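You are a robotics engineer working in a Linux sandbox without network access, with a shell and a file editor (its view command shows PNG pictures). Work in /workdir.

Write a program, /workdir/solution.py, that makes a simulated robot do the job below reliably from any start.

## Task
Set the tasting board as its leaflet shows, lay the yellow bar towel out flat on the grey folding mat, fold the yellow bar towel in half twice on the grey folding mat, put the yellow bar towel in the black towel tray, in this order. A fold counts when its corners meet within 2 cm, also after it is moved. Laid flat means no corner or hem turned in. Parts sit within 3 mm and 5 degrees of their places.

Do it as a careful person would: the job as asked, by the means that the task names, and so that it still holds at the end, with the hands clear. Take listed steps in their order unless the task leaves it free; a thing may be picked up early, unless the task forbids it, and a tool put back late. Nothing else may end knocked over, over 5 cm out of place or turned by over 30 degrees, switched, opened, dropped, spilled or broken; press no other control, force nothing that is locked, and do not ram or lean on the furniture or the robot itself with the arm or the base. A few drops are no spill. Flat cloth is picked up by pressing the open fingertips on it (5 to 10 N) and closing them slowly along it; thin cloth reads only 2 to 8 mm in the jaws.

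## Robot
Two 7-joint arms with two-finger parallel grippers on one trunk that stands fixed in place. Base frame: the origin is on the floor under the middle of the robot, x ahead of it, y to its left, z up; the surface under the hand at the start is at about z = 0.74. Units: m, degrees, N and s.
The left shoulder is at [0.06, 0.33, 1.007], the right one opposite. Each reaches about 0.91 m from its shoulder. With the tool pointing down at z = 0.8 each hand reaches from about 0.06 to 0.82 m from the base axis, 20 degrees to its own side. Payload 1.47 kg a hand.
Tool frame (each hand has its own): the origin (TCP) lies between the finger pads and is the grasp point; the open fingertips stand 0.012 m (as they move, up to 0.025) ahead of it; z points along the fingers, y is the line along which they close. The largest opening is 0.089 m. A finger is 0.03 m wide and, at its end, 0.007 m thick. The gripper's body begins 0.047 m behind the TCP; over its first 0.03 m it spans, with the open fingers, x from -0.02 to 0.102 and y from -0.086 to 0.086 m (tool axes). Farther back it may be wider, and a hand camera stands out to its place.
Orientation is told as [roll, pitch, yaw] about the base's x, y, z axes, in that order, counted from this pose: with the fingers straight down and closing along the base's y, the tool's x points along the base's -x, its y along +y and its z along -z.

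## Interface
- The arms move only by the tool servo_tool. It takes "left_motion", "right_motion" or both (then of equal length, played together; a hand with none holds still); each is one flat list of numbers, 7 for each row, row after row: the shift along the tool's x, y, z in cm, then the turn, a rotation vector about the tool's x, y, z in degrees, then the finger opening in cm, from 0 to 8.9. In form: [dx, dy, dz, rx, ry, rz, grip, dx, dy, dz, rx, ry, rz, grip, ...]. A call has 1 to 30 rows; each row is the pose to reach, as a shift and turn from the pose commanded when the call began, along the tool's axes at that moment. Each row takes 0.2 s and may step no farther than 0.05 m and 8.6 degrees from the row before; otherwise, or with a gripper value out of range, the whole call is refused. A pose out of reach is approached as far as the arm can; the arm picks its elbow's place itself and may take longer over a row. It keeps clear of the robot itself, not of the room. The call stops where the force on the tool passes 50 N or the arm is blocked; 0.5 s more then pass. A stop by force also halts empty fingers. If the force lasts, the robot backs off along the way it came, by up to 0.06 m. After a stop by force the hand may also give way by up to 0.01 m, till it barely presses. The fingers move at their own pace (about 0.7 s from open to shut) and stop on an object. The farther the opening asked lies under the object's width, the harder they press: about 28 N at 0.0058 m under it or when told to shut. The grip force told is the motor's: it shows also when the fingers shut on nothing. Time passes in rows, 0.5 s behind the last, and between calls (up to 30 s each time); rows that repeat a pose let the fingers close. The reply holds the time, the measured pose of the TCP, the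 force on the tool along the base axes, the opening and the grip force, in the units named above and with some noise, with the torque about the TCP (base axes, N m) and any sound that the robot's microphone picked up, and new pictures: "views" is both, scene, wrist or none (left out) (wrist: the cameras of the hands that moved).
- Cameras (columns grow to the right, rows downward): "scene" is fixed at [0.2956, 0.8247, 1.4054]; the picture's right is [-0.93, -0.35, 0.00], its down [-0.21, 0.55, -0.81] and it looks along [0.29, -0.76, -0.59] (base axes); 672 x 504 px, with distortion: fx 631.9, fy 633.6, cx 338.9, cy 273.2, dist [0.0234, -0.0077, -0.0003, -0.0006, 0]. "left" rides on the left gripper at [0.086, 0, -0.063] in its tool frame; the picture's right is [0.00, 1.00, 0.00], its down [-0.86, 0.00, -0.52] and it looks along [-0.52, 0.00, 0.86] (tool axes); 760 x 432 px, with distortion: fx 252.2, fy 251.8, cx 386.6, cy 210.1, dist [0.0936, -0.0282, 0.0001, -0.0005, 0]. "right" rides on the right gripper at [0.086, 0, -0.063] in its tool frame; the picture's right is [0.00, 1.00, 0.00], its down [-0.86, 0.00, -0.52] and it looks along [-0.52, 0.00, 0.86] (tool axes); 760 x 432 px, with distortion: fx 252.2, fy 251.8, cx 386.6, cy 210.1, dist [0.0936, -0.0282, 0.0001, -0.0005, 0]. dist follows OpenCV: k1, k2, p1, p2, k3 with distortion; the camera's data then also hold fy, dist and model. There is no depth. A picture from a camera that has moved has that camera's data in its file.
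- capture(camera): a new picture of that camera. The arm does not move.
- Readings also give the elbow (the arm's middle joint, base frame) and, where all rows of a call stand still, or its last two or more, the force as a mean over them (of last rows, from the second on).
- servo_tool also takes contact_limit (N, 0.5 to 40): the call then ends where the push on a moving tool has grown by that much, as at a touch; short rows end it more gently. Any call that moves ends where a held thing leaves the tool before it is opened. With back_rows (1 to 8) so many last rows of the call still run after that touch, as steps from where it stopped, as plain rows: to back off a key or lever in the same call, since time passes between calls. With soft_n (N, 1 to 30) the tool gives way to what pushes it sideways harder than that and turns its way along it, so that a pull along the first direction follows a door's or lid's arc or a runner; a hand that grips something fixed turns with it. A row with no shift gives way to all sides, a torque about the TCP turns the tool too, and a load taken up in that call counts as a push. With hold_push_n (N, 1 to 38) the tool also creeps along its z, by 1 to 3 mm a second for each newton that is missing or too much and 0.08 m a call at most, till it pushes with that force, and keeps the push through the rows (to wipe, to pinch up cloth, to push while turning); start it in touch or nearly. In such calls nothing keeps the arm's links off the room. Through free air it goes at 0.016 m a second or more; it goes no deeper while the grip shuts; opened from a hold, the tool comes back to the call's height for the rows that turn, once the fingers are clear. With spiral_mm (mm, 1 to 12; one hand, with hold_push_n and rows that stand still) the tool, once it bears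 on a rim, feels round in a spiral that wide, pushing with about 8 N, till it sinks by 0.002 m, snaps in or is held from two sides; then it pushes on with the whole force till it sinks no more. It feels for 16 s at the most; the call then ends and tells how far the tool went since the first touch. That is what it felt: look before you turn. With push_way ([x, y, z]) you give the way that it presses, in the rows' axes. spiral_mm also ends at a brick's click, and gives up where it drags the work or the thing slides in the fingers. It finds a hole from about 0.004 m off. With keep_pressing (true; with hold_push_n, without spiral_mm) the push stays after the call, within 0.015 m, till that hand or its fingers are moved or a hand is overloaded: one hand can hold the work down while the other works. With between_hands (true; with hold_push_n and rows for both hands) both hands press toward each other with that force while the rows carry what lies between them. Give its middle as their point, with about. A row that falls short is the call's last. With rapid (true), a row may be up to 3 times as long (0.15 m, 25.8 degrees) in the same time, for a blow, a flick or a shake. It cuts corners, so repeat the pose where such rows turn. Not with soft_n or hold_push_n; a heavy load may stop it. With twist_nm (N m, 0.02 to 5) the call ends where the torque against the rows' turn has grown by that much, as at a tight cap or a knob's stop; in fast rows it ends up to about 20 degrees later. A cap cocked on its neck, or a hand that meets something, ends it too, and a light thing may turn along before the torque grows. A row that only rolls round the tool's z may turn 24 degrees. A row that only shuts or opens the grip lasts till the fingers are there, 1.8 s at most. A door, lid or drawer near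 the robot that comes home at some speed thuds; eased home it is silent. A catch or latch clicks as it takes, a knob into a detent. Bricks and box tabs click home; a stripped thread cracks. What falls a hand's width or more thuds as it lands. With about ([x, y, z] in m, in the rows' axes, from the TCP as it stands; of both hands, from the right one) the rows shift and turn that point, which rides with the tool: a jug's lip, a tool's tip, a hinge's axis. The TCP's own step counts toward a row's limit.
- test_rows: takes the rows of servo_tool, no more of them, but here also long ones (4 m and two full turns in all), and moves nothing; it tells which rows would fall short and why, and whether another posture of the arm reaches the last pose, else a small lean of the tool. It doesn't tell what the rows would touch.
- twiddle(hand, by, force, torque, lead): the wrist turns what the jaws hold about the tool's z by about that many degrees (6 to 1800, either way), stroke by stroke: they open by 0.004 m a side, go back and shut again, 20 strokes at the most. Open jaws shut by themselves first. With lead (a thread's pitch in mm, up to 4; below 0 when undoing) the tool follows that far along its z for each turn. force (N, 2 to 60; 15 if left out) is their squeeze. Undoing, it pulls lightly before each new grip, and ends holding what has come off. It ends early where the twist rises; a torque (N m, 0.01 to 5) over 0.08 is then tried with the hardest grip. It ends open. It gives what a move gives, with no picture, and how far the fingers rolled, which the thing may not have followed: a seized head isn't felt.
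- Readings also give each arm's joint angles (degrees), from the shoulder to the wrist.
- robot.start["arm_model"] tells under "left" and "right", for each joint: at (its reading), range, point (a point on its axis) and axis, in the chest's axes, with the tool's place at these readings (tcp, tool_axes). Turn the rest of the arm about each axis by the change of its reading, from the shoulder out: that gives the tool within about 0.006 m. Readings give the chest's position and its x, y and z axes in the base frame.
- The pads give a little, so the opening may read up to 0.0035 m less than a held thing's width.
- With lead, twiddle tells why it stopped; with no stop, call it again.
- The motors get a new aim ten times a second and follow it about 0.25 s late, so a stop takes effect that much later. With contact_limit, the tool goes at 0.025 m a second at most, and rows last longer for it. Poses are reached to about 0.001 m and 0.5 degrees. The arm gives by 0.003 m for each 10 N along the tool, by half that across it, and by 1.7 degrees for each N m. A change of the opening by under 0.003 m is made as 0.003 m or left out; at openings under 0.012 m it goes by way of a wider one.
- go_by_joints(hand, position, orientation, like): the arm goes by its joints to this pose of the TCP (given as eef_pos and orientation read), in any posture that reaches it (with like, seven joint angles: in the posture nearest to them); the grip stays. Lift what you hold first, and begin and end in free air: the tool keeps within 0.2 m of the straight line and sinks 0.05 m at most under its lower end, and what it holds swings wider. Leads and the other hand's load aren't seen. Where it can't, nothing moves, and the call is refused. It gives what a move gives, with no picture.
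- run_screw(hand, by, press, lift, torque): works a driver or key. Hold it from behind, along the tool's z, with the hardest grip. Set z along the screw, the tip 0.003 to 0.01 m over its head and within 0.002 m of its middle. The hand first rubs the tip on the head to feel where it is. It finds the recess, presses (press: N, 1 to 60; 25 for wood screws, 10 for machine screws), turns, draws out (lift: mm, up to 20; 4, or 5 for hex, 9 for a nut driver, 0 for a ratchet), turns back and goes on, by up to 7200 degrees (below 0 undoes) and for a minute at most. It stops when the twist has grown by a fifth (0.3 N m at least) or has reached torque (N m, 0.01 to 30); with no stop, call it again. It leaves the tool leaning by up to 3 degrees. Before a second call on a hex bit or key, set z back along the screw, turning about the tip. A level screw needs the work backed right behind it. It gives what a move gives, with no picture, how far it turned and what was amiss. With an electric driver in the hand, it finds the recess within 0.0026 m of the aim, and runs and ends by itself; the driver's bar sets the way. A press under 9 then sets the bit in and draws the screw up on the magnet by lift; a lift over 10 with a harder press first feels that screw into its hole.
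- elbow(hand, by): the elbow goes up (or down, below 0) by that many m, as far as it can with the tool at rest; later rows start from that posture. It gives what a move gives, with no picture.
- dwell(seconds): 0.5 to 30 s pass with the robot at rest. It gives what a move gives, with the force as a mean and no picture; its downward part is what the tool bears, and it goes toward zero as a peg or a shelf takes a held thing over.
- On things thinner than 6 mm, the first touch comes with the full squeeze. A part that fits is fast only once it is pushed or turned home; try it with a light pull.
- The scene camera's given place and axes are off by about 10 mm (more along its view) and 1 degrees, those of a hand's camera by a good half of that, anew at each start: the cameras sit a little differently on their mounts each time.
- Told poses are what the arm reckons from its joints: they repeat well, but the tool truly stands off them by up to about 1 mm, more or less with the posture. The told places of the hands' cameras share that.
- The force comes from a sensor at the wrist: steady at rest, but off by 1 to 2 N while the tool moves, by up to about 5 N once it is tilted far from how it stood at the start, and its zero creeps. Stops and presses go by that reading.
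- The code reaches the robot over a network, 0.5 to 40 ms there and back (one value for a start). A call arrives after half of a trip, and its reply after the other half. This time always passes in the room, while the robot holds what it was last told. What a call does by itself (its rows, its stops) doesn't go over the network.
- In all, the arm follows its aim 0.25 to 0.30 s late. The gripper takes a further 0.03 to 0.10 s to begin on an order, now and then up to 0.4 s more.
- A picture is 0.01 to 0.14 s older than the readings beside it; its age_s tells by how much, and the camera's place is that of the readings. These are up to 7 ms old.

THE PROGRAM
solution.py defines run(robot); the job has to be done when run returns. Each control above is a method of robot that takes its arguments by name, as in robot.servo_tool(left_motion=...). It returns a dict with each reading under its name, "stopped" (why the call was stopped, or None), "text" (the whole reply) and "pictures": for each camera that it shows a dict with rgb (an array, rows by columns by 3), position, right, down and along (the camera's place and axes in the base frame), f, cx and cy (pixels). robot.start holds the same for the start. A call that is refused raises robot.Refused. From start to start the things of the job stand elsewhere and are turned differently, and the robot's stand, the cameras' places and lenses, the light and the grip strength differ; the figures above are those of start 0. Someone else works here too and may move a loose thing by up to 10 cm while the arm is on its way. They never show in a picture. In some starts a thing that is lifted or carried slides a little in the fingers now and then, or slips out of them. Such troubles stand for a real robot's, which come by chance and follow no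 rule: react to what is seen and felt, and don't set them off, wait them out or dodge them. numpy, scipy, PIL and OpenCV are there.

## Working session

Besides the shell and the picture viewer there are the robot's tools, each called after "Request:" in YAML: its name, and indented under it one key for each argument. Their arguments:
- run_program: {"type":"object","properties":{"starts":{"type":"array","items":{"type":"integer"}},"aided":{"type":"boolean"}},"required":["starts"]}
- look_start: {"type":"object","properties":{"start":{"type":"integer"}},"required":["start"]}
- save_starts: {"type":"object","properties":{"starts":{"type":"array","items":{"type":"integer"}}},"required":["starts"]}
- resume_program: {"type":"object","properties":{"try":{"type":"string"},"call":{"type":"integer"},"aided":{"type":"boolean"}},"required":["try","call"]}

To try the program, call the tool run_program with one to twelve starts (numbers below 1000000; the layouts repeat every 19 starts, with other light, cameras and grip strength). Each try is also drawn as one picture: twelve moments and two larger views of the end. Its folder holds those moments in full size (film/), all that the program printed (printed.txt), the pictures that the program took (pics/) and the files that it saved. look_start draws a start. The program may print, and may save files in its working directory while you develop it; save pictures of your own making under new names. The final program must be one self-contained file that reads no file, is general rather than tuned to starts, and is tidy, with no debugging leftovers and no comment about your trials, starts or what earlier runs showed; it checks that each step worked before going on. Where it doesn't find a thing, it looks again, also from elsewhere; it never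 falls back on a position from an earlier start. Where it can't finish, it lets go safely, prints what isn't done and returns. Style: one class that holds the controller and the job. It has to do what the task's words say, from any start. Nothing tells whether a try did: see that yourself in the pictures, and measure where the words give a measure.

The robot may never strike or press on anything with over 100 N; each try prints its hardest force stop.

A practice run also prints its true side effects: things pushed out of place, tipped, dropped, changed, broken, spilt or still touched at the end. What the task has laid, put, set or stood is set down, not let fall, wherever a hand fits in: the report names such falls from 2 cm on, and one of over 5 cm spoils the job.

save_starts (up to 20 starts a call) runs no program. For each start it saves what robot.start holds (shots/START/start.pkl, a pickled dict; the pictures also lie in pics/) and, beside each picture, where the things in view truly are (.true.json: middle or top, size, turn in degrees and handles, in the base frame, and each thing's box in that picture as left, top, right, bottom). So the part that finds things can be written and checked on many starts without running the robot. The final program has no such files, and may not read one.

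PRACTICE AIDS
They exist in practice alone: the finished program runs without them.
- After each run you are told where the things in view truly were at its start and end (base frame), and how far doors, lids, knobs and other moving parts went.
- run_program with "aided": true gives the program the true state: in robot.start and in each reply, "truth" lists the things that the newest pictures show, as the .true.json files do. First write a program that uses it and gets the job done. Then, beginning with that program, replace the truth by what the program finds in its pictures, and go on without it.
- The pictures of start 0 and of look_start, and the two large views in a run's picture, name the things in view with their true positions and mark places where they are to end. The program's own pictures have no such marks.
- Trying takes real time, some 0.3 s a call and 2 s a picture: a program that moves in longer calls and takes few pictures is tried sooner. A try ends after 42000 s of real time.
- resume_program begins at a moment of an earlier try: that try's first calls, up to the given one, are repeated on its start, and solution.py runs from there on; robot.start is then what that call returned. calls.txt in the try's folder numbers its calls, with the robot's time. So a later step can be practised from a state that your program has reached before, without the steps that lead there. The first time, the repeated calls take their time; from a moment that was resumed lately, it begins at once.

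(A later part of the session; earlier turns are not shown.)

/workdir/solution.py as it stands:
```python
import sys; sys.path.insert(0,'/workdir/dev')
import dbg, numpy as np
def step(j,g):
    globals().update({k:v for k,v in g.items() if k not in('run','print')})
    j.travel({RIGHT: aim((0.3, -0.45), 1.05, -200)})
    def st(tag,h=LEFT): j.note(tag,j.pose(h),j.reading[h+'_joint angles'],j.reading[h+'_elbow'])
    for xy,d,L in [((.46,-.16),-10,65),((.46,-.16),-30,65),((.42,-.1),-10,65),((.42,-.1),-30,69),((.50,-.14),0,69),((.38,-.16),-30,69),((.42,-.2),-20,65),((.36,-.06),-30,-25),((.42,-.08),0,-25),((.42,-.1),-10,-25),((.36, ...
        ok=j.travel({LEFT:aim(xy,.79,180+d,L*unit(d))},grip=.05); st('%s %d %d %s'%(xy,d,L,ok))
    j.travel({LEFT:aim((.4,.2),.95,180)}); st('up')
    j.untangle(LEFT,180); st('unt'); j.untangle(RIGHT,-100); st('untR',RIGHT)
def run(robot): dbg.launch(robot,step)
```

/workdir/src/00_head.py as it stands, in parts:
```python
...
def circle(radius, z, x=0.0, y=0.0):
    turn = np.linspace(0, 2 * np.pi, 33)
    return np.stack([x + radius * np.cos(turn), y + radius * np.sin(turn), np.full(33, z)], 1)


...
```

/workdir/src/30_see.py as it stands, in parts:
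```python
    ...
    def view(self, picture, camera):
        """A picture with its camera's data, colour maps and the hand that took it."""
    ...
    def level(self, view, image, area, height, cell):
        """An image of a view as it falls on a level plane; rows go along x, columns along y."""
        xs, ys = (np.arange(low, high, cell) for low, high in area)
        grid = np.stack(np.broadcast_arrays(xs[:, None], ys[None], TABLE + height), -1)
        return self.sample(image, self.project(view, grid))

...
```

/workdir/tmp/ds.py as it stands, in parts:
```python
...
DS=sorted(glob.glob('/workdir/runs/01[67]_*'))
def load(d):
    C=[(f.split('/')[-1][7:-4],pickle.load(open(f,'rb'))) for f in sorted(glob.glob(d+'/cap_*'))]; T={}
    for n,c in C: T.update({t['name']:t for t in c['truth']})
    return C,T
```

```bash
cd /workdir && cat dev/b2.py; echo ------; cat runs/011_start7/solution.py; echo -----; cat tmp/rp.py tmp/ds.py tmp/pics.py tmp/calls.py tmp/ed.py
```

```text
import numpy as np, pickle, time, os
from scipy.spatial.transform import Rotation as Rot
R0=np.diag([-1.,1.,-1.])
V=lambda *a: np.array(a,float)
def unit(deg): return V(np.cos(np.radians(deg)),np.sin(np.radians(deg)))
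def head(v): return np.degrees(np.arctan2(v[1],v[0]))
def wrap(a,m=360): return (a+m/2)%m-m/2
norm=np.linalg.norm
def axes(q):
    "pose = x,y,z,yaw,lean x,lean y (fingers point toward lean)"
    return (Rot.from_rotvec([q[5],-q[4],0],degrees=True)*Rot.from_euler('z',q[3],degrees=True)).as_matrix()@R0
def P(xy,z,yaw,lean=(0,0)): return V(xy[0],xy[1],z,yaw,lean[0],lean[1])
SH={'left':V(.06,.33,1.007),'right':V(.06,-.33,1.007)}
SG={'left':1,'right':-1}
L,Rr='left','right'
def log(*a):
    with open('log.txt','a') as f: print(*a,file=f)
np.set_printoptions(precision=3,suppress=True,linewidth=200)
def variant(): return int(os.getcwd().split('start')[-1])//19
class B:
    def __init__(s,robot):
        s.r=robot; s.last=robot.start; s.grip={}; s.n=0; s.yaw={}
        for h in SH:
            s.grip[h]=8.9 if s.last[h+'_width']>0.085 else (0 if s.last[h+'_grasp_force']>5 else s.last[h+'_width']*100)
            s.yaw[h]=s.azim(h,s.last[h+'_eef_pos'])+SG[h]*(s.last[h+'_joint angles'][6]+180)
    def azim(s,h,xy): return head(V(*xy[:2])-SH[h][:2])
    def pose(s,h):
        M=Rot.from_euler('xyz',s.last[h+'_orientation'],degrees=True).as_matrix()
        z=-M[:,2]; t=np.degrees(np.arccos(np.clip(-z[2],-1,1))); l=z[:2]/max(norm(z[:2]),1e-9)*t
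        Y=Rot.from_rotvec([l[1],-l[0],0],degrees=True).as_matrix().T@M
        yaw=s.yaw[h]+wrap(head(Y[:2,0])-s.yaw[h])
        return V(*s.last[h+'_eef_pos'],yaw,*l)
    def rows(s,ref,pa):
        R=axes(ref)
        return [float(x) for q,g in pa for x in [*(R.T@(q[:3]-ref[:3])*100),*Rot.from_matrix(R.T@axes(q)).as_rotvec(degrees=True),g]]
    def play(s,paths,**kw):
        n=max(len(p) for p in paths.values())
        paths={h:p+[p[-1]]*(n-len(p)) for h,p in paths.items()}
        ref={h:s.pose(h) for h in paths}
        for i in range(0,n,30):
            a={}
            for h,pa in paths.items():
                a[h+'_motion']=s.rows(ref[h],pa[i:i+30]); ref[h],s.grip[h]=pa[min(i+30,n)-1]; s.yaw[h]=ref[h][3]
            s.last=s.r.servo_tool(**a,**kw)
            ex=[l for l in s.last['text'].split('\n') if ':' not in l or len(l)>110]
            if ex and 'as much as was asked' not in ex[0]: log('   !!',ex)
            if s.last['stopped'] or any('reach' in l for l in ex): break
        for h in paths:
            log('  ',h[0],'t',s.last['time_s'],s.pose(h),'err %.4f'%norm(s.pose(h)[:3]-paths[h][-1][0][:3]),'F',s.last[h+'_force'],'w',s.last[h+'_width'],s.last[h+'_grasp_force'],'J',np.round(s.last[h+'_joint angles']).astype(int))
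        return s.last
    def path(s,way,step=0.04,hold=0,ease=True):
        K={h:np.array([s.pose(h)]+[np.asarray(q,float) for q in w]) for h,w in way.items()}
        cost=np.max([np.maximum(norm(np.diff(k[:,:3],axis=0),axis=1)/step,norm(np.diff(k[:,3:],axis=0),axis=1)/7.5) for k in K.values()],0)+1e-6
        cum=np.r_[0,np.cumsum(cost)]; n=int(np.ceil(cum[-1])); sp=np.ones(n)
        if ease and n>1: sp=np.r_[.25,.6,np.ones(max(n-2,0)),.75,.45,.15]
        u=np.r_[np.cumsum(sp)/sp.sum(),np.ones(hold)]*cum[-1]
        return {h:[(q,s.grip[h]) for q in np.stack([np.interp(u,cum,k[:,j]) for j in range(6)],1)] for h,k in K.items()}
    def move(s,way,step=0.04,hold=0,ease=True,**kw): return s.play(s.path(way,step,hold,ease),**kw)
    def go(s,h,*q,g=None,**kw):
        if g is not None: s.grip[h]=g
        return s.move({h:q or [s.pose(h)]},**kw)
    def shift(s,h,dx=0,dy=0,dz=0,dyaw=0): return s.pose(h)+V(dx,dy,dz,dyaw,0,0)
    def cap(s,c,name=None):
        r=s.r.capture(camera=c); d=dict(r['pictures'][c]); d['truth']=r.get('truth'); d['state']={k:v for k,v in s.last.items() if k not in('pictures','truth')}
        pickle.dump(d,open('cap_%02d_%s.pkl'%(s.n,name or c),'wb')); s.n+=1
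        return r
    def tw(s,c='scene',name=None):
        r=s.cap(c,name); T={t['name']:t for t in r.get('truth',[])}; t=T.get('yellow bar towel')
        if not t: log('TOWEL',name,'not seen'); return None
        C=np.array(t['own_corners'])
        log('TOWEL',name or '',t['own_corners'],'top',t['top_z'],'open',t['lies_open'],'sides',norm(C-np.roll(C,-1,0),axis=1),{k:v for k,v in t.items() if k not in('name','own_corners','top_z','lies_open','corners','box','centre')})
        return C
    def tipz(s,w): return 0.74+np.interp(w,[0,2,3,4,5,7,8.9],[.0245,.0255,.0254,.0246,.0233,.019,.0125])
    def at(s,xy,yaw,lean=(0,0),w=4.5,dz=0):
        "pose with the lowest edge of the fingertips on the table at xy"
        q=P(xy,0.74,yaw,lean); R=axes(q)
        q[:3]-=R[:,2]*(s.tipz(w)-0.74); q[2]+=0.013*abs(R[2,0])+dz
        return q
    def pinch(s,aims,w=4.5,f=5,n=7):
        "aims: hand -> (xy,yaw,lean)"
        for h in aims: s.grip[h]=w
        s.move({h:[s.at(*a,w=w,dz=.07),s.at(*a,w=w,dz=.012)] for h,a in aims.items()})
        for h,a in aims.items():
            s.go(h,s.at(*a,w=w,dz=-.015),step=0.004,contact_limit=2.0,ease=False)
            p=s.pose(h)
            s.play({h:[(p,w)]*2+[(p,w*(1-i/n)) for i in range(1,n+1)]+[(p,0)]*2},hold_push_n=f)
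            s.go(h,s.shift(h,dz=.006))
    def release(s,hs,w=4.0,up=0.08):
        for h in hs: s.grip[h]=w
        s.move({h:[s.pose(h)] for h in hs},hold=3)
        s.move({h:[s.shift(h,dz=up)] for h in hs},step=0.025)
    def yawfor(s,h,xy,axis,off=10):
        "yaw that closes along axis, in the half turn that starts off degrees from the arm's plane"
        az=s.azim(h,xy); sg=SG[h]
        return az+sg*(off+(sg*(axis+90-az)-off)%180)

    def yawcam(s,h,xy,axis,cam):
        "yaw that closes along axis with the camera nearest to the heading cam, inside the wrist's range"
        y=cam+180+wrap(axis+90-cam-180,180); mid=s.azim(h,xy)+SG[h]*180
        return mid+wrap(y-mid)
    def spread(s,pair,gap,top):
        "pair(gap) -> poses"
        s.move({h:[q] for h,q in pair(gap).items()},hold=4)
        pull=lambda: (np.array(s.last['right_force'])-s.last['left_force'])[:2]/2
        n=s.pose(L)[:2]-s.pose(Rr)[:2]; n/=norm(n); f0=pull()
        while gap<top:
            gap+=0.006
            s.move({h:[q] for h,q in pair(gap).items()},hold=2)
            f=(pull()-f0)@n; log('gap',gap,f)
            if f>0.7: break
        return gap-0.002-min(f,4)*0.002
def way(*ws): return {h:[w[h] for w in ws] for h in ws[0]}
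def runno(): return int(os.path.basename(os.getcwd()).split('_')[0])
def scoop(s,h,tip,inw,yaw,depth,w=4.5,f=5,anchor=1.0,thick=0.0,n=7):
    "inner finger stands depth in from tip, along the heading inw"
    u=unit(inw); inner=V(*tip)+u*depth
    def pose(g,dz=0):
        tilt=np.degrees(thick/max(g/100,.025))
        c=inner-u*(w/200+anchor*(g-w)/200)
        return s.at(c,yaw,u*tilt,w=w,dz=dz+thick/2)
    s.go(h,pose(w,.07),pose(w,.012),g=w)
    s.go(h,pose(w,-.015),step=0.004,contact_limit=2.0,ease=False)
    dz=s.pose(h)[2]-pose(w)[2]; gs=[w,w]+[w*(1-i/n) for i in range(1,n+1)]+[0,0]
    s.play({h:[(pose(g,dz),g) for g in gs]},hold_push_n=f)
    log('torque',s.last[h+'_ft_torque'])
    s.go(h,s.shift(h,dz=.007))
B.scoop=scoop
def smooth(b,out,spots=(.011,),w=3.0,lift=0.0):
    for h in out: b.grip[h]=w
    p={h:b.pose(h) for h in out}
    b.move({h:[p[h]] for h in out},hold=3)
    for d in spots:
        q={h:p[h]+V(*(unit(a)*(w/200+d)),lift,0,0,0) for h,a in out.items()}
        b.move({h:[b.pose(h)*V(1,1,0,1,1,1)+V(0,0,q[h][2],0,0,0),q[h]] for h in out},step=.01)
        for h in out: b.go(h,b.shift(h,dz=-.03),step=.004,contact_limit=3,ease=False)
    b.move({h:[b.shift(h,dz=.06)] for h in out},step=.025)
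def over(b,c,name):
    b.grip[Rr]=b.grip[L]=8.9
    b.move({L:[b.shift(L,dz=.08),P((.45,.25),1.05,200)],Rr:[b.shift(Rr,dz=.08),P((c[0]-.06,c[1]),1.06,-180,(20,0))]},hold=2)
    return b.tw('right',name)
------
import sys; sys.path.insert(0,'/workdir/dev')
from b2 import *
LL,WW=0.40,0.268
K=variant()
def over(b,c,name):
    b.grip[Rr]=b.grip[L]=8.9
    b.move({L:[b.shift(L,dz=.08),P((.45,.25),1.05,200)],Rr:[b.shift(Rr,dz=.08),P((c[0]-.06,c[1]),1.06,-180,(20,0))]},hold=2)
    return b.tw('right',name)
def smooth(b,out,base=0.0):
    "out: hand -> heading"
    v=K%3; w=[3.0,3.0,1.2][v]
    for h in out: b.grip[h]=w
    b.move({h:[b.pose(h)] for h in out},hold=3)
    if v==1:
        b.move({h:[b.shift(h,*(unit(a)*.026))] for h,a in out.items()},step=.01)
        for h in out: b.go(h,b.shift(h,dz=-.015),step=.004,contact_limit=3,ease=False)
    else: b.move({h:[b.shift(h,*(unit(a)*(w/200+.035)))] for h,a in out.items()},step=.01)
    b.move({h:[b.shift(h,dz=.06)] for h in out},step=.025)
def lay(b,e,d,yaw,gap,H,leans,pre,knee=.04):
    "e final middle of edge, d drag heading, leans (high, low)"
    U=unit(d); T=H+.06
    def two(back,z,lean,g=None): return {h:P(e-U*back+V(0,SG[h]*(g or gap)/2),0.766+z,yaw[h],(lean,-SG[h]*inw*min(1,z*5))) for h in SH}
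    inw=12 if gap<.3 else 0
    b.move(way(*pre,two(T,H+.03,leans[0])),step=0.03)
    gap=b.spread(lambda g:two(T,H+.03,leans[0],g),gap,gap+.06); b.tw(name='taut')
    b.move(way(two(T+.0,H+.01,leans[0]),two(T-.045-knee,H-.035,leans[0]*.9+leans[1]*.1),two(.03,.025,leans[1]),two(0,.004,leans[1])),step=0.03); b.tw(name='laid')
    smooth(b,{h:head(U+V(0,SG[h])) for h in SH})
def plan(b,C,ids,dA):
    mid=C.mean(0); n0=head(C[ids[L]]-C[ids[Rr]]); dn=wrap(90-n0); aims={}; yaw={}
    for h,i in ids.items():
        along=unit(n0)*-SG[h]; side=1 if (mid-C[i])@unit(n0+90)>0 else -1
        diag=head(along+unit(n0+90)*side)
        chg=dn+(0 if side>0 else 90*SG[h])
        midy=b.azim(h,C[i])+SG[h]*180
        y=midy+wrap(diag+90+chg/2-midy,180)-chg/2
        aims[h]=(C[i]+unit(diag)*dA,y,(0,0)); yaw[h]=y+chg
    log(aims,yaw)
    return aims,yaw,n0,dn
def run(robot):
    k=K
    b=B(robot)
    T={t['name']:t for t in robot.start['truth']}; mx,my,_=T['grey folding mat']['top']
    C=b.tw()[:,:2]; rot=head(C[1]-C[0])+65.5
    dA=dB=0.012
    pA=C[0]+unit(-76+rot)*dA; yA=194+rot
    yB=-230+rot
    b.move({L:[P(pA,0.95,yA)],Rr:[P((.55,-.3),0.98,yB)]})
    b.pinch({L:(pA,yA,(0,0))})
    b.go(L,P(b.pose(L)[:2],0.775,yA,unit(-76+rot)*30))
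    C=b.tw(name='A')[:,:2]
    pB=C[1]+unit(-140+rot)*dB
    b.pinch({Rr:(pB,yB,(0,0))})
    w0={L:b.shift(L,dz=.07),Rr:b.shift(Rr,dz=.09,dx=-.01,dy=-.02)}
    e=V(max(.28,mx-.14),-.15)
    w1={h:P((.62,-.1+SG[h]*.1),1.0,SG[h]*225,(25,-SG[h]*12)) for h in SH}
    lay(b,e,180,{L:225,Rr:-225},.225,.38,(60,0),[w0,w1])
    C=over(b,e+[.2,0],'flat1')[:,:2]
    # stage 2: long edge
    aims,yaw,n0,dn=plan(b,C,{L:1,Rr:2},dA)
    b.move({h:[P(a[0],.95,a[1])] for h,a in aims.items()})
    b.pinch(aims)
    c0=(aims[L][0]+aims[Rr][0])/2; e=V(mx+.012+WW/2-.015,my-.02); c1=e-[.31,0]
    pre=[{h:P(c0+(c1-c0)*max(u,0)+unit(n0+dn*max(u,0))*SG[h]*.175,z,aims[h][1]+(yaw[h]-aims[h][1])*max(u,0)) for h in SH} for u,z in((0,.85),(.15,1.0),(.4,1.03),(.7,1.04))]
    lay(b,e,0,yaw,.355,.255,(0,0),pre)
    C=over(b,V(mx,my),'flat2')[:,:2]
    # fold 1
    aims,yaw,n0,dn=plan(b,C,{L:0,Rr:3},dA)
    b.move({h:[P(a[0],.95,a[1])] for h,a in aims.items()})
    b.pinch(aims); C1=b.tw(name='pinched')[:,:2]
    src={h:b.pose(h) for h in SH}; dst={L:C1[1]+V(-.012,-.008),Rr:C1[2]+V(-.012,.008)}
    top=[.12,.10][k//3%2]
    ws=[{h:P(src[h][:2]+(dst[h]-src[h][:2])*u,.768+z,src[h][3]+(yaw[h]-src[h][3])*u) for h in SH} for u,z in((.04,.03),(.35,top*.9),(.5,top),(.65,top*.9),(.93,.03),(1,.005))]
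    b.move(way(*ws),step=.02); b.tw(name='laid')
    smooth(b,{L:45,Rr:-45})
    C=over(b,V(mx,my),'fold1')[:,:2]
    # fold 2
    R2=(C[2]+C[3])/2; L2=(C[0]+C[1])/2; u=(L2-R2)/norm(L2-R2); nrm=V(-u[1],u[0]); 
    p=R2+nrm*.06+u*.015
    y=b.yawcam(Rr,p,head(u),0)
    b.go(Rr,P(p,.92,y)); b.pinch({Rr:(p,y,(0,0))},w=5.5,f=7); C1=b.tw(name='pinched')[:,:2]
    s0=b.pose(Rr)[:2]; d0=(C1[0]+C1[1])/2+nrm*.06-u*.015; top=[.18,.15][k//3%2]
    b.go(Rr,*[P(s0+(d0-s0)*v,.768+z,y) for v,z in((.04,.03),(.35,top*.9),(.5,top),(.65,top*.9),(.93,.04),(1,.012))],step=.02); b.tw(name='laid')
    smooth(b,{Rr:head(u)})
    C=over(b,V(mx,my),'fold2')[:,:2]
    # carry
    b.go(Rr,P((.45,-.35),1.05,-180))
    p=C.mean(0)+nrm*.06-u*.025; y=b.yawcam(L,p,head(u),0)
    b.go(L,P(p,.95,y)); b.pinch({L:(p,y,(0,0))},w=7,f=8); b.tw(name='pinched')
    tx,ty=mx+.25,my+.455
    b.go(L,b.shift(L,dz=.05,dy=-.02),b.shift(L,dz=.22,dy=-.13),b.shift(L,dz=.32,dy=-.13),P((tx,ty-.11),1.08,180),P((tx,ty-.11),.98,180),step=.025,hold=4); b.tw(name='hang')
    b.go(L,P((tx,ty-.11),.955,180),P((tx,ty-.06),.925,180),P((tx,ty+.06),.80,180),P((tx,ty+.08),.778,180),step=.02); b.tw(name='laid')
    b.release([L],4)
    b.go(L,P((tx-.06,ty),.98,180,(20,0)),g=8.9,hold=2); b.tw(L,'tray')
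-----
"offline helpers on recorded tries"
import sys,glob,pickle,numpy as np,cv2
np.set_printoptions(precision=3,suppress=True,linewidth=200)
exec(''.join(open(f).read() for f in sorted(glob.glob('/workdir/src/*.py'))))
Job.note=lambda s,*a:None
class Fake: pass
def recs(d): return sorted(glob.glob('/workdir/runs/%s/rec/*'%d))
def job(d):
    f=Fake(); f.start=pickle.load(open(recs(d)[0],'rb'))[2]; j=Job(f); j.F=recs(d); return j
def getview(j,i):
    n,kw,o=pickle.load(open(j.F[i],'rb')); k=i
    while 'capture' in j.F[k] or 'test' in j.F[k]: k-=1
    j.reading=pickle.load(open(j.F[k],'rb'))[2]; v=j.view(o['pictures'][kw['camera']],kw['camera']); v['truth']=o.get('truth'); return v
def calib(j):
    it=(getview(j,i) for i in range(len(j.F)) if 'capture' in j.F[i]); j.travel=lambda *a,**k:None; j.look=lambda c:next(it); j.survey([])
import sys; sys.path.insert(0,'/workdir/dev')
from ef import *
np.set_printoptions(precision=4,suppress=True,linewidth=200)
DS=sorted(glob.glob('/workdir/runs/01[67]_*'))
def load(d):
    C=[(f.split('/')[-1][7:-4],pickle.load(open(f,'rb'))) for f in sorted(glob.glob(d+'/cap_*'))]; T={}
    for n,c in C: T.update({t['name']:t for t in c['truth']})
    return C,T
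import sys,glob,pickle,cv2,numpy as np
# pics.py out cols scale crop|- dir:idx,idx ...
out,cols,sc,crop=sys.argv[1],int(sys.argv[2]),float(sys.argv[3]),sys.argv[4]; ims=[]
for a in sys.argv[5:]:
    d,ix=a.split(':')
    for i in ix.split(','):
        n,kw,o=pickle.load(open(glob.glob('/workdir/runs/%s/rec/%04d*'%(d,int(i)))[0],'rb')); im=o['pictures'][kw['camera']]['rgb'][:,:,::-1]
        if crop!='-': c=list(map(int,crop.split(','))); im=im[c[1]:c[3],c[0]:c[2]]
        im=cv2.resize(im,None,fx=sc,fy=sc,interpolation=cv2.INTER_CUBIC if sc>1 else cv2.INTER_AREA); cv2.putText(im,d.split('t')[-1]+' #'+i,(4,16),0,.5,(0,0,255),1); ims.append(im)
H=max(i.shape[0] for i in ims);W=max(i.shape[1] for i in ims); o=np.zeros(((len(ims)+cols-1)//cols*H,cols*W,3),np.uint8)
for k,i in enumerate(ims): o[k//cols*H:k//cols*H+i.shape[0],k%cols*W:k%cols*W+i.shape[1]]=i
cv2.imwrite(out,o)
import sys,glob,pickle,numpy as np
# calls.py dir from to [hands]
d,a,b=sys.argv[1],int(sys.argv[2]),int(sys.argv[3]); hs=sys.argv[4] if len(sys.argv)>4 else 'l'
for f in sorted(glob.glob(d+'/rec/*'))[a:b+1]:
    n,kw,o=pickle.load(open(f,'rb')); i=f.split('/')[-1][:4]
    if n in('capture','test_rows'): print(i,n[:4],kw.get('camera','')); continue
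    s=''
    for h in('left','right'):
        if h[0] in hs: s+=' %s %s y%.0f w%.4f g%.0f F%s'%(h[0],o[h+'_eef_pos'],o[h+'_orientation'][2],o[h+'_width'],o[h+'_grasp_force'],o[h+'_force'])
    print(i,'t%.1f'%o['time_s'],s.replace(', ',' '),''.join(k[0] for k in kw if 'motion' not in k),(o.get('stopped') or '')[:90],[l[:80] for l in o['text'].split('\n') if 'sound' in l or 'heard' in l] or '')
import glob
def rep(a,b):
    hits=[f for f in glob.glob('/workdir/src/*.py') if a in open(f).read()]
    assert len(hits)==1 and open(hits[0]).read().count(a)==1,(hits,a)
    s=open(hits[0]).read(); open(hits[0],'w').write(s.replace(a,b))
def between(a,b,new):
    "replace from a up to (not including) b"
    hits=[f for f in glob.glob('/workdir/src/*.py') if a in open(f).read()]; assert len(hits)==1,(hits,a)
    s=open(hits[0]).read(); i=s.index(a); k=s.index(b,i+1) if b else len(s); open(hits[0],'w').write(s[:i]+new+s[k:])
```

View /workdir/start0/pics/000_scene.png

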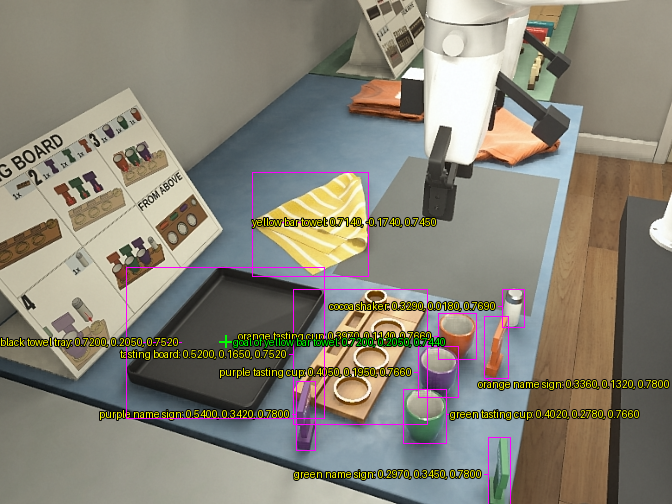

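```bash
cd /workdir && ls runs/016_start190 runs/011_start83 runs/011_start7 | head -120; cat dev/ef.py | head -40; cat runs/016_start190/solution.py
```

```text
runs/011_start7:
calls.txt
cap_00_scene.pkl
cap_01_A.pkl
cap_02_taut.pkl
cap_03_laid.pkl
cap_04_flat1.pkl
cap_05_taut.pkl
cap_06_laid.pkl
cap_07_flat2.pkl
cap_08_pinched.pkl
cap_09_laid.pkl
cap_10_fold1.pkl
cap_11_pinched.pkl
cap_12_laid.pkl
cap_13_fold2.pkl
cap_14_pinched.pkl
cap_15_hang.pkl
cap_16_laid.pkl
cap_17_tray.pkl
film
film.png
log.txt
pics
printed.txt
solution.py

runs/011_start83:
calls.txt
cap_00_scene.pkl
cap_01_A.pkl
cap_02_taut.pkl
cap_03_laid.pkl
cap_04_flat1.pkl
cap_05_taut.pkl
cap_06_laid.pkl
cap_07_flat2.pkl
cap_08_pinched.pkl
cap_09_laid.pkl
cap_10_fold1.pkl
cap_11_pinched.pkl
cap_12_laid.pkl
cap_13_fold2.pkl
cap_14_pinched.pkl
cap_15_hang.pkl
cap_16_laid.pkl
cap_17_tray.pkl
film
film.png
log.txt
pics
printed.txt
solution.py

runs/016_start190:
calls.txt
cap_00_SL.pkl
cap_01_SR.pkl
cap_02_SL.pkl
cap_03_SR.pkl
cap_04_SL.pkl
cap_05_SR.pkl
cap_06_SL.pkl
cap_07_SR.pkl
cap_08_board.pkl
cap_09_board.pkl
cap_10_board.pkl
cap_11_orange_tasting_cup.pkl
cap_12_orange_name_sign.pkl
cap_13_green_tasting_cup.pkl
cap_14_green_name_sign.pkl
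cap_15_purple_tasting_cup.pkl
cap_16_purple_name_sign.pkl
cap_17_cocoa_shaker.pkl
film
film.png
log.txt
pics
printed.txt
solution.py
import numpy as np, cv2, pickle, glob
from scipy.spatial.transform import Rotation as Rot
from scipy.optimize import least_squares
norm=np.linalg.norm
def view(c):
    v=dict(c); v['R']=np.array([c['right'],c['down'],c['along']]); v['C']=np.array(c['position'])
    v['img']=cv2.GaussianBlur(c['rgb'].astype(np.float32),(0,0),0.7); return v
def project(v,P,d):
    X=((np.asarray(P)-v['C'])@v['R'].T-d[3:])@Rot.from_rotvec(d[:3]).as_matrix()
    z=np.maximum(X[...,2],1e-3); x=X[...,0]/z; y=X[...,1]/z; k1,k2,p1,p2,_=v['dist']; r2=np.minimum(x*x+y*y,3.2); k=1+k1*r2+k2*r2*r2
    return np.stack([v['f']*(x*k+2*p1*x*y+p2*(r2+2*x*x))+v['cx'],v['fy']*(y*k+p1*(r2+2*y*y)+2*p2*x*y)+v['cy']],-1)
def sample(img,uv):
    uv=uv.astype(np.float32); return cv2.remap(img,uv[...,0],uv[...,1],cv2.INTER_LINEAR,borderMode=cv2.BORDER_REPLICATE)
def circ(x,y,r,z,n=32):
    a=np.arange(n+1)*2*np.pi/n; return np.stack([x+r*np.cos(a),y+r*np.sin(a),np.full(n+1,z)],1)
def line(a,b,n): return np.linspace(a,b,n+1)
def rect(x0,x1,y0,y1,z,nx,ny):
    c=[(x0,y0,z),(x1,y0,z),(x1,y1,z),(x0,y1,z)]
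    return [line(c[i],c[(i+1)%4],(nx,ny)[i%2]) for i in range(4)]
def place(P,x,y,yaw,z=.74): return P@Rot.from_euler('z',yaw,degrees=True).as_matrix().T+[x,y,z]
def segs(curves): return np.concatenate([c[:-1] for c in curves]),np.concatenate([c[1:] for c in curves])
def match(v,A,B,d,r,shift=0):
    a,b=project(v,A,d),project(v,B,d); m=(a+b)/2; t=b-a; n=np.stack([t[:,1],-t[:,0]],1)/(norm(t,axis=1)[:,None]+1e-9)
    ok=(m[:,0]>3)&(m[:,0]<756)&(m[:,1]>3)&(m[:,1]<428)
    if shift:
        gx=cv2.Sobel(v['img'],-1,1,0)/8; gy=cv2.Sobel(v['img'],-1,0,1)/8
        S=np.stack(np.meshgrid(*[np.arange(-shift,shift+1)]*2),-1).reshape(-1,2)
        uv=m[ok][None]+S[:,None]
        g=norm(sample(gx,uv)*n[ok][None,:,:1]+sample(gy,uv)*n[ok][None,:,1:],axis=-1)
        m=m+S[np.minimum(g,25).mean(1).argmax()]
    o=np.arange(-r-1,r+1.01,.5); pr=sample(v['img'],m[:,None]+n[:,None]*o[None,:,None])
    g=norm(pr[:,2:]-pr[:,:-2],axis=-1); o=o[1:-1]
    pk=(g[:,1:-1]>=g[:,:-2])&(g[:,1:-1]>=g[:,2:]); k=(np.minimum(g[:,1:-1],30)*pk*np.exp(-(o[1:-1]/r)**2)).argmax(1)+1; i=np.arange(len(k))
    g0,g1,g2=g[i,k-1],g[i,k],g[i,k+1]; off=o[k]+.25*(g0-g2)/np.minimum(g0-2*g1+g2,-1e-3)
    w=np.clip((g1-3)/12,0,1)*ok*pk[i,k-1]
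    return m+n*np.where(w>0,off,0)[:,None],n,w
def fit(views,model,p,d,calib=True,stages=((3,12),(3,0),(2,0),(2,0),(1.5,0)),prior=None):
    p=np.array(p,float); d=np.array(d,float); p0=p.copy()
    for r,sh in stages:
        M=[match(v,*model(p,v),d,r,sh) for v in views]
import sys; sys.path.insert(0,'/workdir/dev')
from b2 import *
def run(robot):
    b=B(robot)
    T={t['name']:t for t in robot.start['truth']}
    SL=[P((.38,.15),1.06,90),P((.45,.12),1.06,180,(5,0)),P((.45,.38),1.06,180,(5,0)),P((.38,.40),1.06,270)]
    SR=[P((.48,-.36),1.06,-90,(0,0)),P((.50,-.30),1.08,-180,(20,0)),P((.50,-.08),1.08,-180,(20,0)),P((.48,-.08),1.06,-270)]
    for ql,qr in zip(SL,SR):
        b.move({L:[ql],Rr:[qr]},hold=2); T.update({t['name']:t for t in b.cap(L,'SL')['truth']}); b.cap(Rr,'SR')
    b.go(Rr,P((.45,-.35),1.05,-180))
    c=V(*T['tasting board']['centre'][:2])
    for yaw in (270,180,90):
        u=unit(yaw+180)
        b.go(L,P(c-u*.03,.92,yaw,u*8),hold=2); b.cap(L,'board')
    for n in T:
        if not any(k in n for k in('cup','sign','shaker')): continue
        p=V(*T[n]['centre'][:2]); mid=b.azim(L,p)+180
        yaw=mid+wrap(T[n]['yaw']-mid,180) if 'sign' in n else mid
        b.go(L,P(p,.87,yaw),hold=2); b.cap(L,n.replace(' ','_'))
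        t=robot.test_rows(left_motion=[0,0,7,0,0,0,8.9]); log(n,p,[k for k in t if 'short' in k])
```

```bash
cd /workdir && cat > tmp/v1.py <<'E'
import pickle,glob,cv2,numpy as np
fs=sorted(glob.glob('runs/016_start190/cap_*SR.pkl'))[1:3]+[glob.glob('runs/011_start83/cap_*_%s.pkl'%n)[0] for n in('flat1','flat2','fold1','fold2')]
ims=[pickle.load(open(f,'rb'))['rgb'][:,:,::-1] for f in fs]
cv2.imwrite('tmp/a.png',np.vstack([np.hstack(ims[i:i+2]) for i in (0,2,4)]))
c=pickle.load(open(fs[0],'rb')); print([t for t in c['truth'] if 'towel' in t['name']])
c=pickle.load(open(fs[4],'rb')); print([t for t in c['truth'] if 'towel' in t['name']])
c=pickle.load(open(fs[5],'rb')); print([t for t in c['truth'] if 'towel' in t['name']])
E
python tmp/v1.py
```

```text
[{'name': 'yellow bar towel', 'centre': [0.714, -0.174, 0.745], 'corners': [[0.627, -0.159, 0.748], [0.74, -0.352, 0.744], [0.847, -0.102, 0.749], [0.669, 0.013, 0.741]], 'top_z': 0.765, 'own_corners': [[0.669, 0.013, 0.741], [0.736, -0.127, 0.743], [0.731, -0.258, 0.744], [0.666, -0.054, 0.742]], 'lies_open': 0.44}, {'name': 'black towel tray inside', 'top': [0.72, 0.205, 0.744], 'size': [0.26, 0.19], 'yaw': 90.0}, {'name': 'black towel tray', 'centre': [0.72, 0.205, 0.752], 'size': [0.27, 0.2, 0.025], 'yaw': -90.0, 'tilt': 0, 'foot_top_z': [0.74, 0.765]}]
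[{'name': 'yellow bar towel', 'centre': [0.45, -0.149, 0.743], 'corners': [[0.384, 0.05, 0.758], [0.376, -0.353, 0.743], [0.524, -0.335, 0.741], [0.515, 0.058, 0.743]], 'top_z': 0.759, 'own_corners': [[0.515, 0.058, 0.743], [0.503, 0.053, 0.744], [0.493, -0.355, 0.741], [0.514, -0.338, 0.751]], 'lies_open': 0.51}, {'name': 'black towel tray inside', 'top': [0.62, 0.305, 0.744], 'size': [0.26, 0.19], 'yaw': 90.0}, {'name': 'black towel tray', 'centre': [0.62, 0.305, 0.752], 'size': [0.27, 0.2, 0.025], 'yaw': -90.0, 'tilt': 0, 'foot_top_z': [0.74, 0.765]}]
[{'name': 'yellow bar towel', 'centre': [0.458, -0.035, 0.745], 'corners': [[0.396, 0.076, 0.762], [0.395, -0.138, 0.758], [0.533, -0.128, 0.741], [0.528, 0.067, 0.751]], 'top_z': 0.766, 'own_corners': [[0.515, 0.056, 0.742], [0.503, 0.051, 0.741], [0.501, 0.077, 0.751], [0.519, 0.072, 0.741]], 'lies_open': 0.28}, {'name': 'black towel tray inside', 'top': [0.62, 0.305, 0.744], 'size': [0.26, 0.19], 'yaw': 90.0}, {'name': 'black towel tray', 'centre': [0.62, 0.305, 0.752], 'size': [0.27, 0.2, 0.025], 'yaw': -90.0, 'tilt': 0, 'foot_top_z': [0.74, 0.765]}]
```

View /workdir/tmp/a.png

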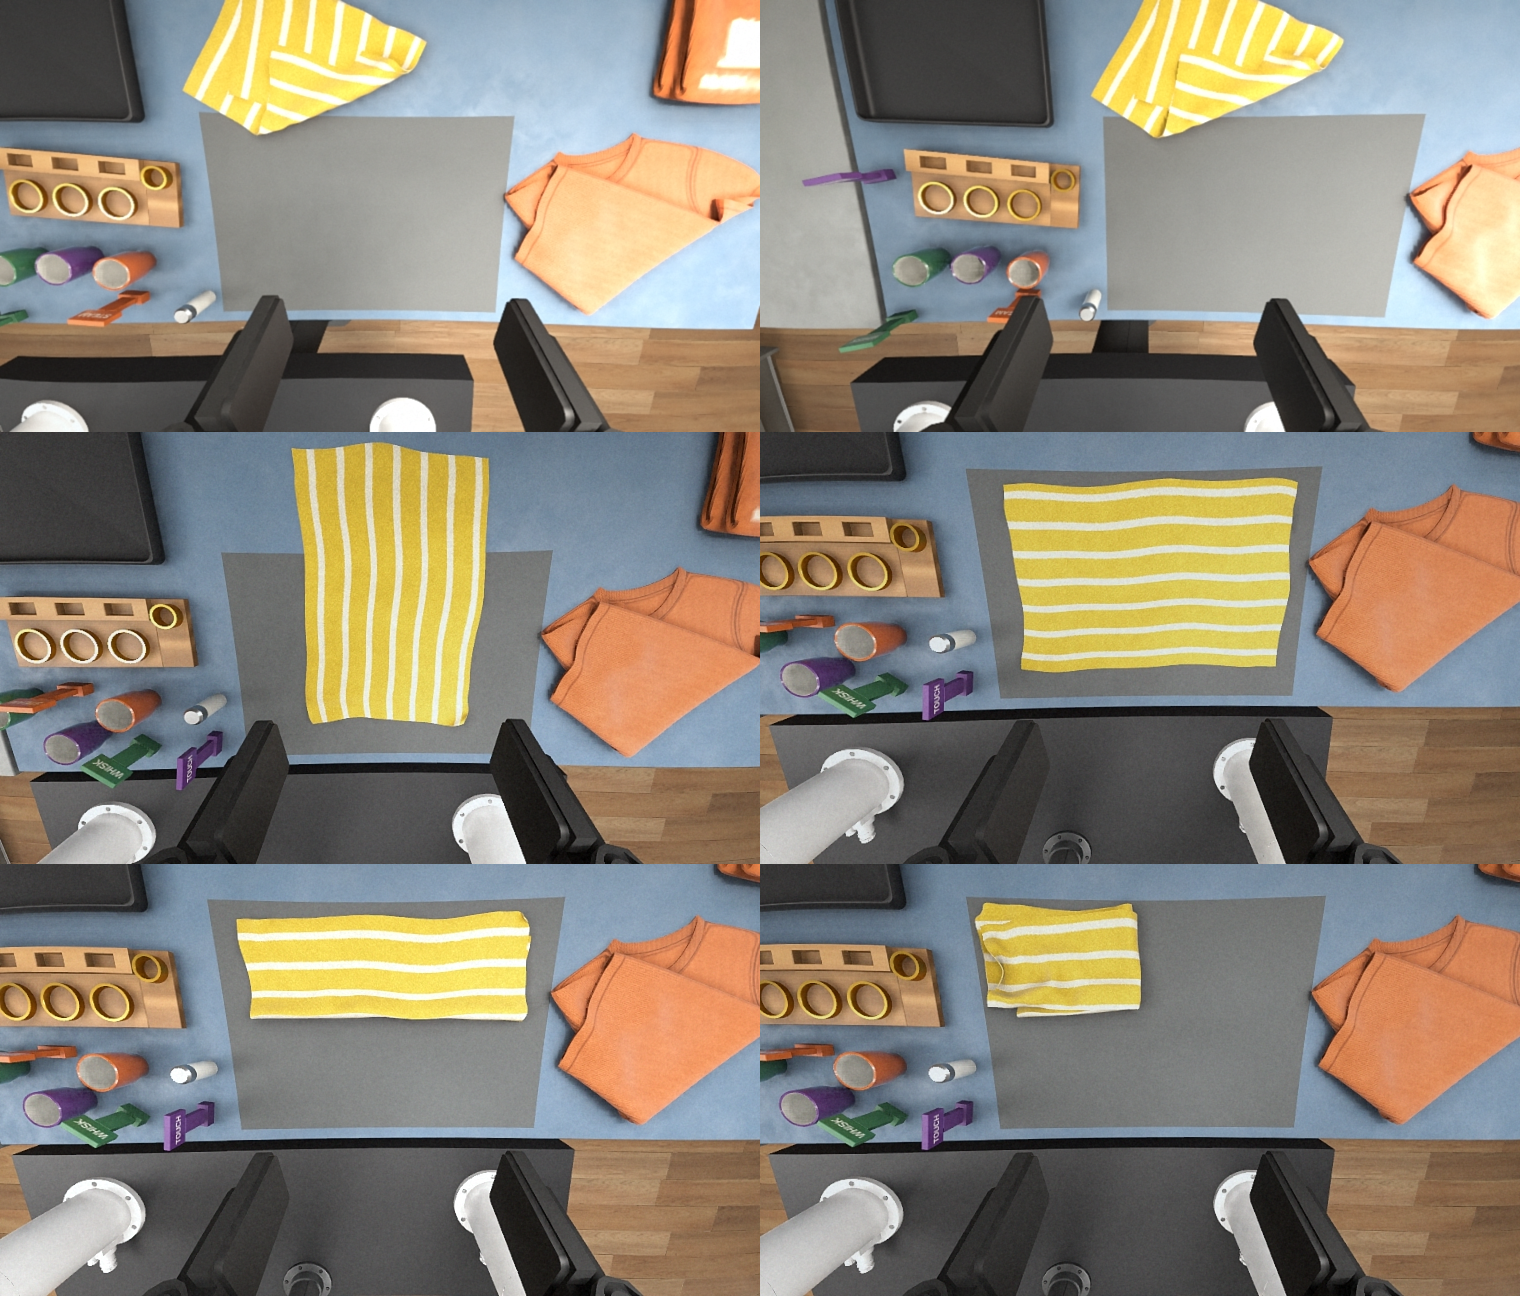

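```bash
cd /workdir/tmp && cat > g1.py <<'E'
from rp import *
import ds
ims=[]
for k,d in enumerate(ds.DS):
    C,T=ds.load(d); m=np.array(T['grey folding mat']['top'][:2]); b=T['tasting board']; tw=T['yellow bar towel']
    j=Job.__new__(Job); j.mount={h:np.zeros(6) for h in HANDS}
    c=[c for n,c in C if n=='SR'][2]; j.reading=c['state']; v=j.view(c,'right')
    area=((m[0]-.22,m[0]+.45),(m[1]-.36,m[1]+.55))
    c2=[c for n,c in C if n=='SR'][1]
    im=j.level(v,c['rgb'],area,0.003,.003)[::-1,::-1,::-1].astype(np.uint8).copy()
    cv2.putText(im,'%d m%.2f,%.2f'%(k,*m),(4,16),0,.5,(0,0,255),2); ims.append(im)
    print(k,m,'board rel',np.array(b['centre'][:2])-m,b['yaw'],'A',np.array(tw['own_corners'][0][:2]),'B',np.array(tw['own_corners'][1][:2]))
ims.append(ims[0]*0)
cv2.imwrite('a.png',np.vstack([np.hstack(ims[i:i+5]) for i in range(0,20,5)]))
E
python g1.py
```

```text
0 [ 0.47 -0.25] board rel [0.05  0.415] -94.0 A [0.669 0.013] B [ 0.736 -0.127]
1 [ 0.42 -0.2 ] board rel [0.066 0.326] -95.0 A [0.646 0.089] B [ 0.708 -0.055]
2 [ 0.42 -0.2 ] board rel [0.068 0.346] -96.0 A [0.624 0.05 ] B [ 0.678 -0.093]
3 [ 0.42 -0.2 ] board rel [0.051 0.435] -89.0 A [0.645 0.074] B [ 0.698 -0.072]
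4 [ 0.47 -0.2 ] board rel [0.075 0.454] -91.0 A [0.697 0.081] B [ 0.76  -0.061]
5 [ 0.37 -0.15] board rel [0.051 0.295] -84.0 A [0.592 0.116] B [ 0.657 -0.024]
6 [ 0.47 -0.2 ] board rel [0.045 0.338] -86.0 A [0.67  0.093] B [ 0.736 -0.049]
7 [ 0.37 -0.15] board rel [0.051 0.429] -91.0 A [0.566 0.121] B [ 0.628 -0.02 ]
8 [ 0.42 -0.2 ] board rel [0.045 0.31 ] 91.0 A [0.659 0.087] B [ 0.73  -0.049]
9 [ 0.47 -0.1 ] board rel [0.048 0.348] -92.0 A [0.671 0.163] B [0.722 0.019]
10 [ 0.42 -0.1 ] board rel [0.066 0.393] -89.0 A [0.632 0.179] B [0.7   0.043]
11 [ 0.42 -0.2 ] board rel [0.051 0.388] 88.0 A [0.659 0.087] B [ 0.73  -0.049]
12 [ 0.37 -0.15] board rel [0.047 0.448] -92.0 A [0.593 0.13 ] B [ 0.637 -0.019]
13 [ 0.42 -0.15] board rel [0.056 0.373] -80.0 A [0.625 0.082] B [ 0.694 -0.058]
14 [ 0.42 -0.2 ] board rel [0.069 0.362] -85.0 A [0.638 0.101] B [ 0.703 -0.044]
15 [ 0.37 -0.15] board rel [0.057 0.264] 83.0 A [0.609 0.137] B [0.68  0.001]
16 [ 0.42 -0.2 ] board rel [0.069 0.473] 92.0 A [0.613 0.055] B [ 0.685 -0.08 ]
17 [ 0.42 -0.2 ] board rel [0.074 0.401] -89.0 A [0.646 0.096] B [ 0.71  -0.046]
18 [ 0.42 -0.1 ] board rel [0.06  0.427] -89.0 A [0.636 0.16 ] B [0.7  0.02]
```

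View /workdir/tmp/a.png

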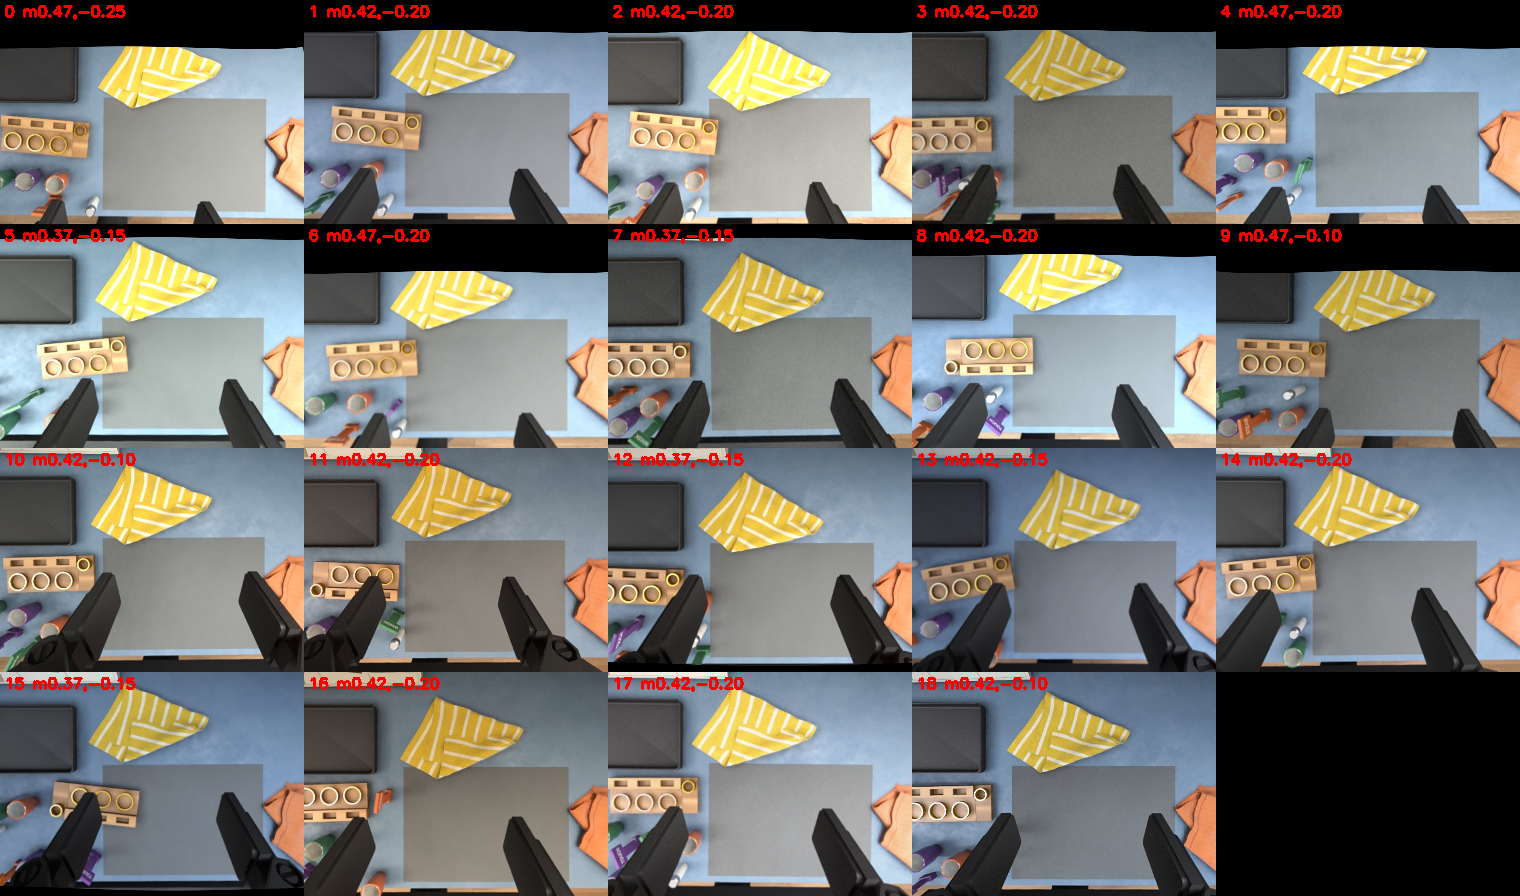

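```bash
cd /workdir/tmp && cat > g2.py <<'E'
from rp import *
import ds
ims=[]
j=Job.__new__(Job); j.mount={h:np.zeros(6) for h in HANDS}
for k in (2,5,7,8,13,16):
    C,T=ds.load(ds.DS[k]); tw=T['yellow bar towel']; m=np.array(tw['centre'][:2])
    c=[c for n,c in C if n=='SR'][2]; j.reading=c['state']; v=j.view(c,'right')
    area=((m[0]-.13,m[0]+.15),(m[1]-.2,m[1]+.2))
    im=j.level(v,c['rgb'],area,0.005,.0008).astype(np.uint8)
    im=im[:350,:500].copy()
    for p in tw['own_corners']: cv2.circle(im,(int((p[1]-area[1][0])/.0008),int((p[0]-area[0][0])/.0008)),3,(255,0,0),1)
    ims.append(im[::-1,::-1,::-1])
cv2.imwrite('a.png',np.vstack([np.hstack(ims[i:i+3]) for i in range(0,6,3)]))
c=pickle.load(open(glob.glob('/workdir/runs/011_start83/cap_*_flat2.pkl')[0],'rb')); j.reading=c['state']; v=j.view(c,'right')
tw=[t for t in c['truth'] if 'own_corners' in t][0]; print(tw)
im=j.level(v,c['rgb'],((.2,.56),(-.4,.1)),0.003,.001)
for y in (60,250,430):
    col=im[:,y]; r=col[:,0]>(col[:,0].max()+col[5,0])/2; w=r&(col[:,2]/col[:,0]>.65)
    print(np.flatnonzero(np.diff(r*1)),np.flatnonzero(np.diff(w*1)))
E
python g2.py
```

```text
{'name': 'yellow bar towel', 'centre': [0.389, -0.158, 0.741], 'corners': [[0.254, 0.052, 0.748], [0.252, -0.363, 0.741], [0.521, -0.363, 0.741], [0.519, 0.045, 0.747]], 'top_z': 0.748, 'own_corners': [[0.254, 0.052, 0.748], [0.519, 0.045, 0.747], [0.521, -0.363, 0.741], [0.252, -0.363, 0.741]], 'lies_open': 0.99}
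[ 49 321] [ 67  78 106 118 146 157 185 197 225 237 265 275 303 312]
[ 47 322] [ 66  77 105 115 145 155 184 195 225 235 265 276 303 313]
[ 42 316] [ 60  71  99 110 138 149 178 189 218 229 258 268 298 308]
```

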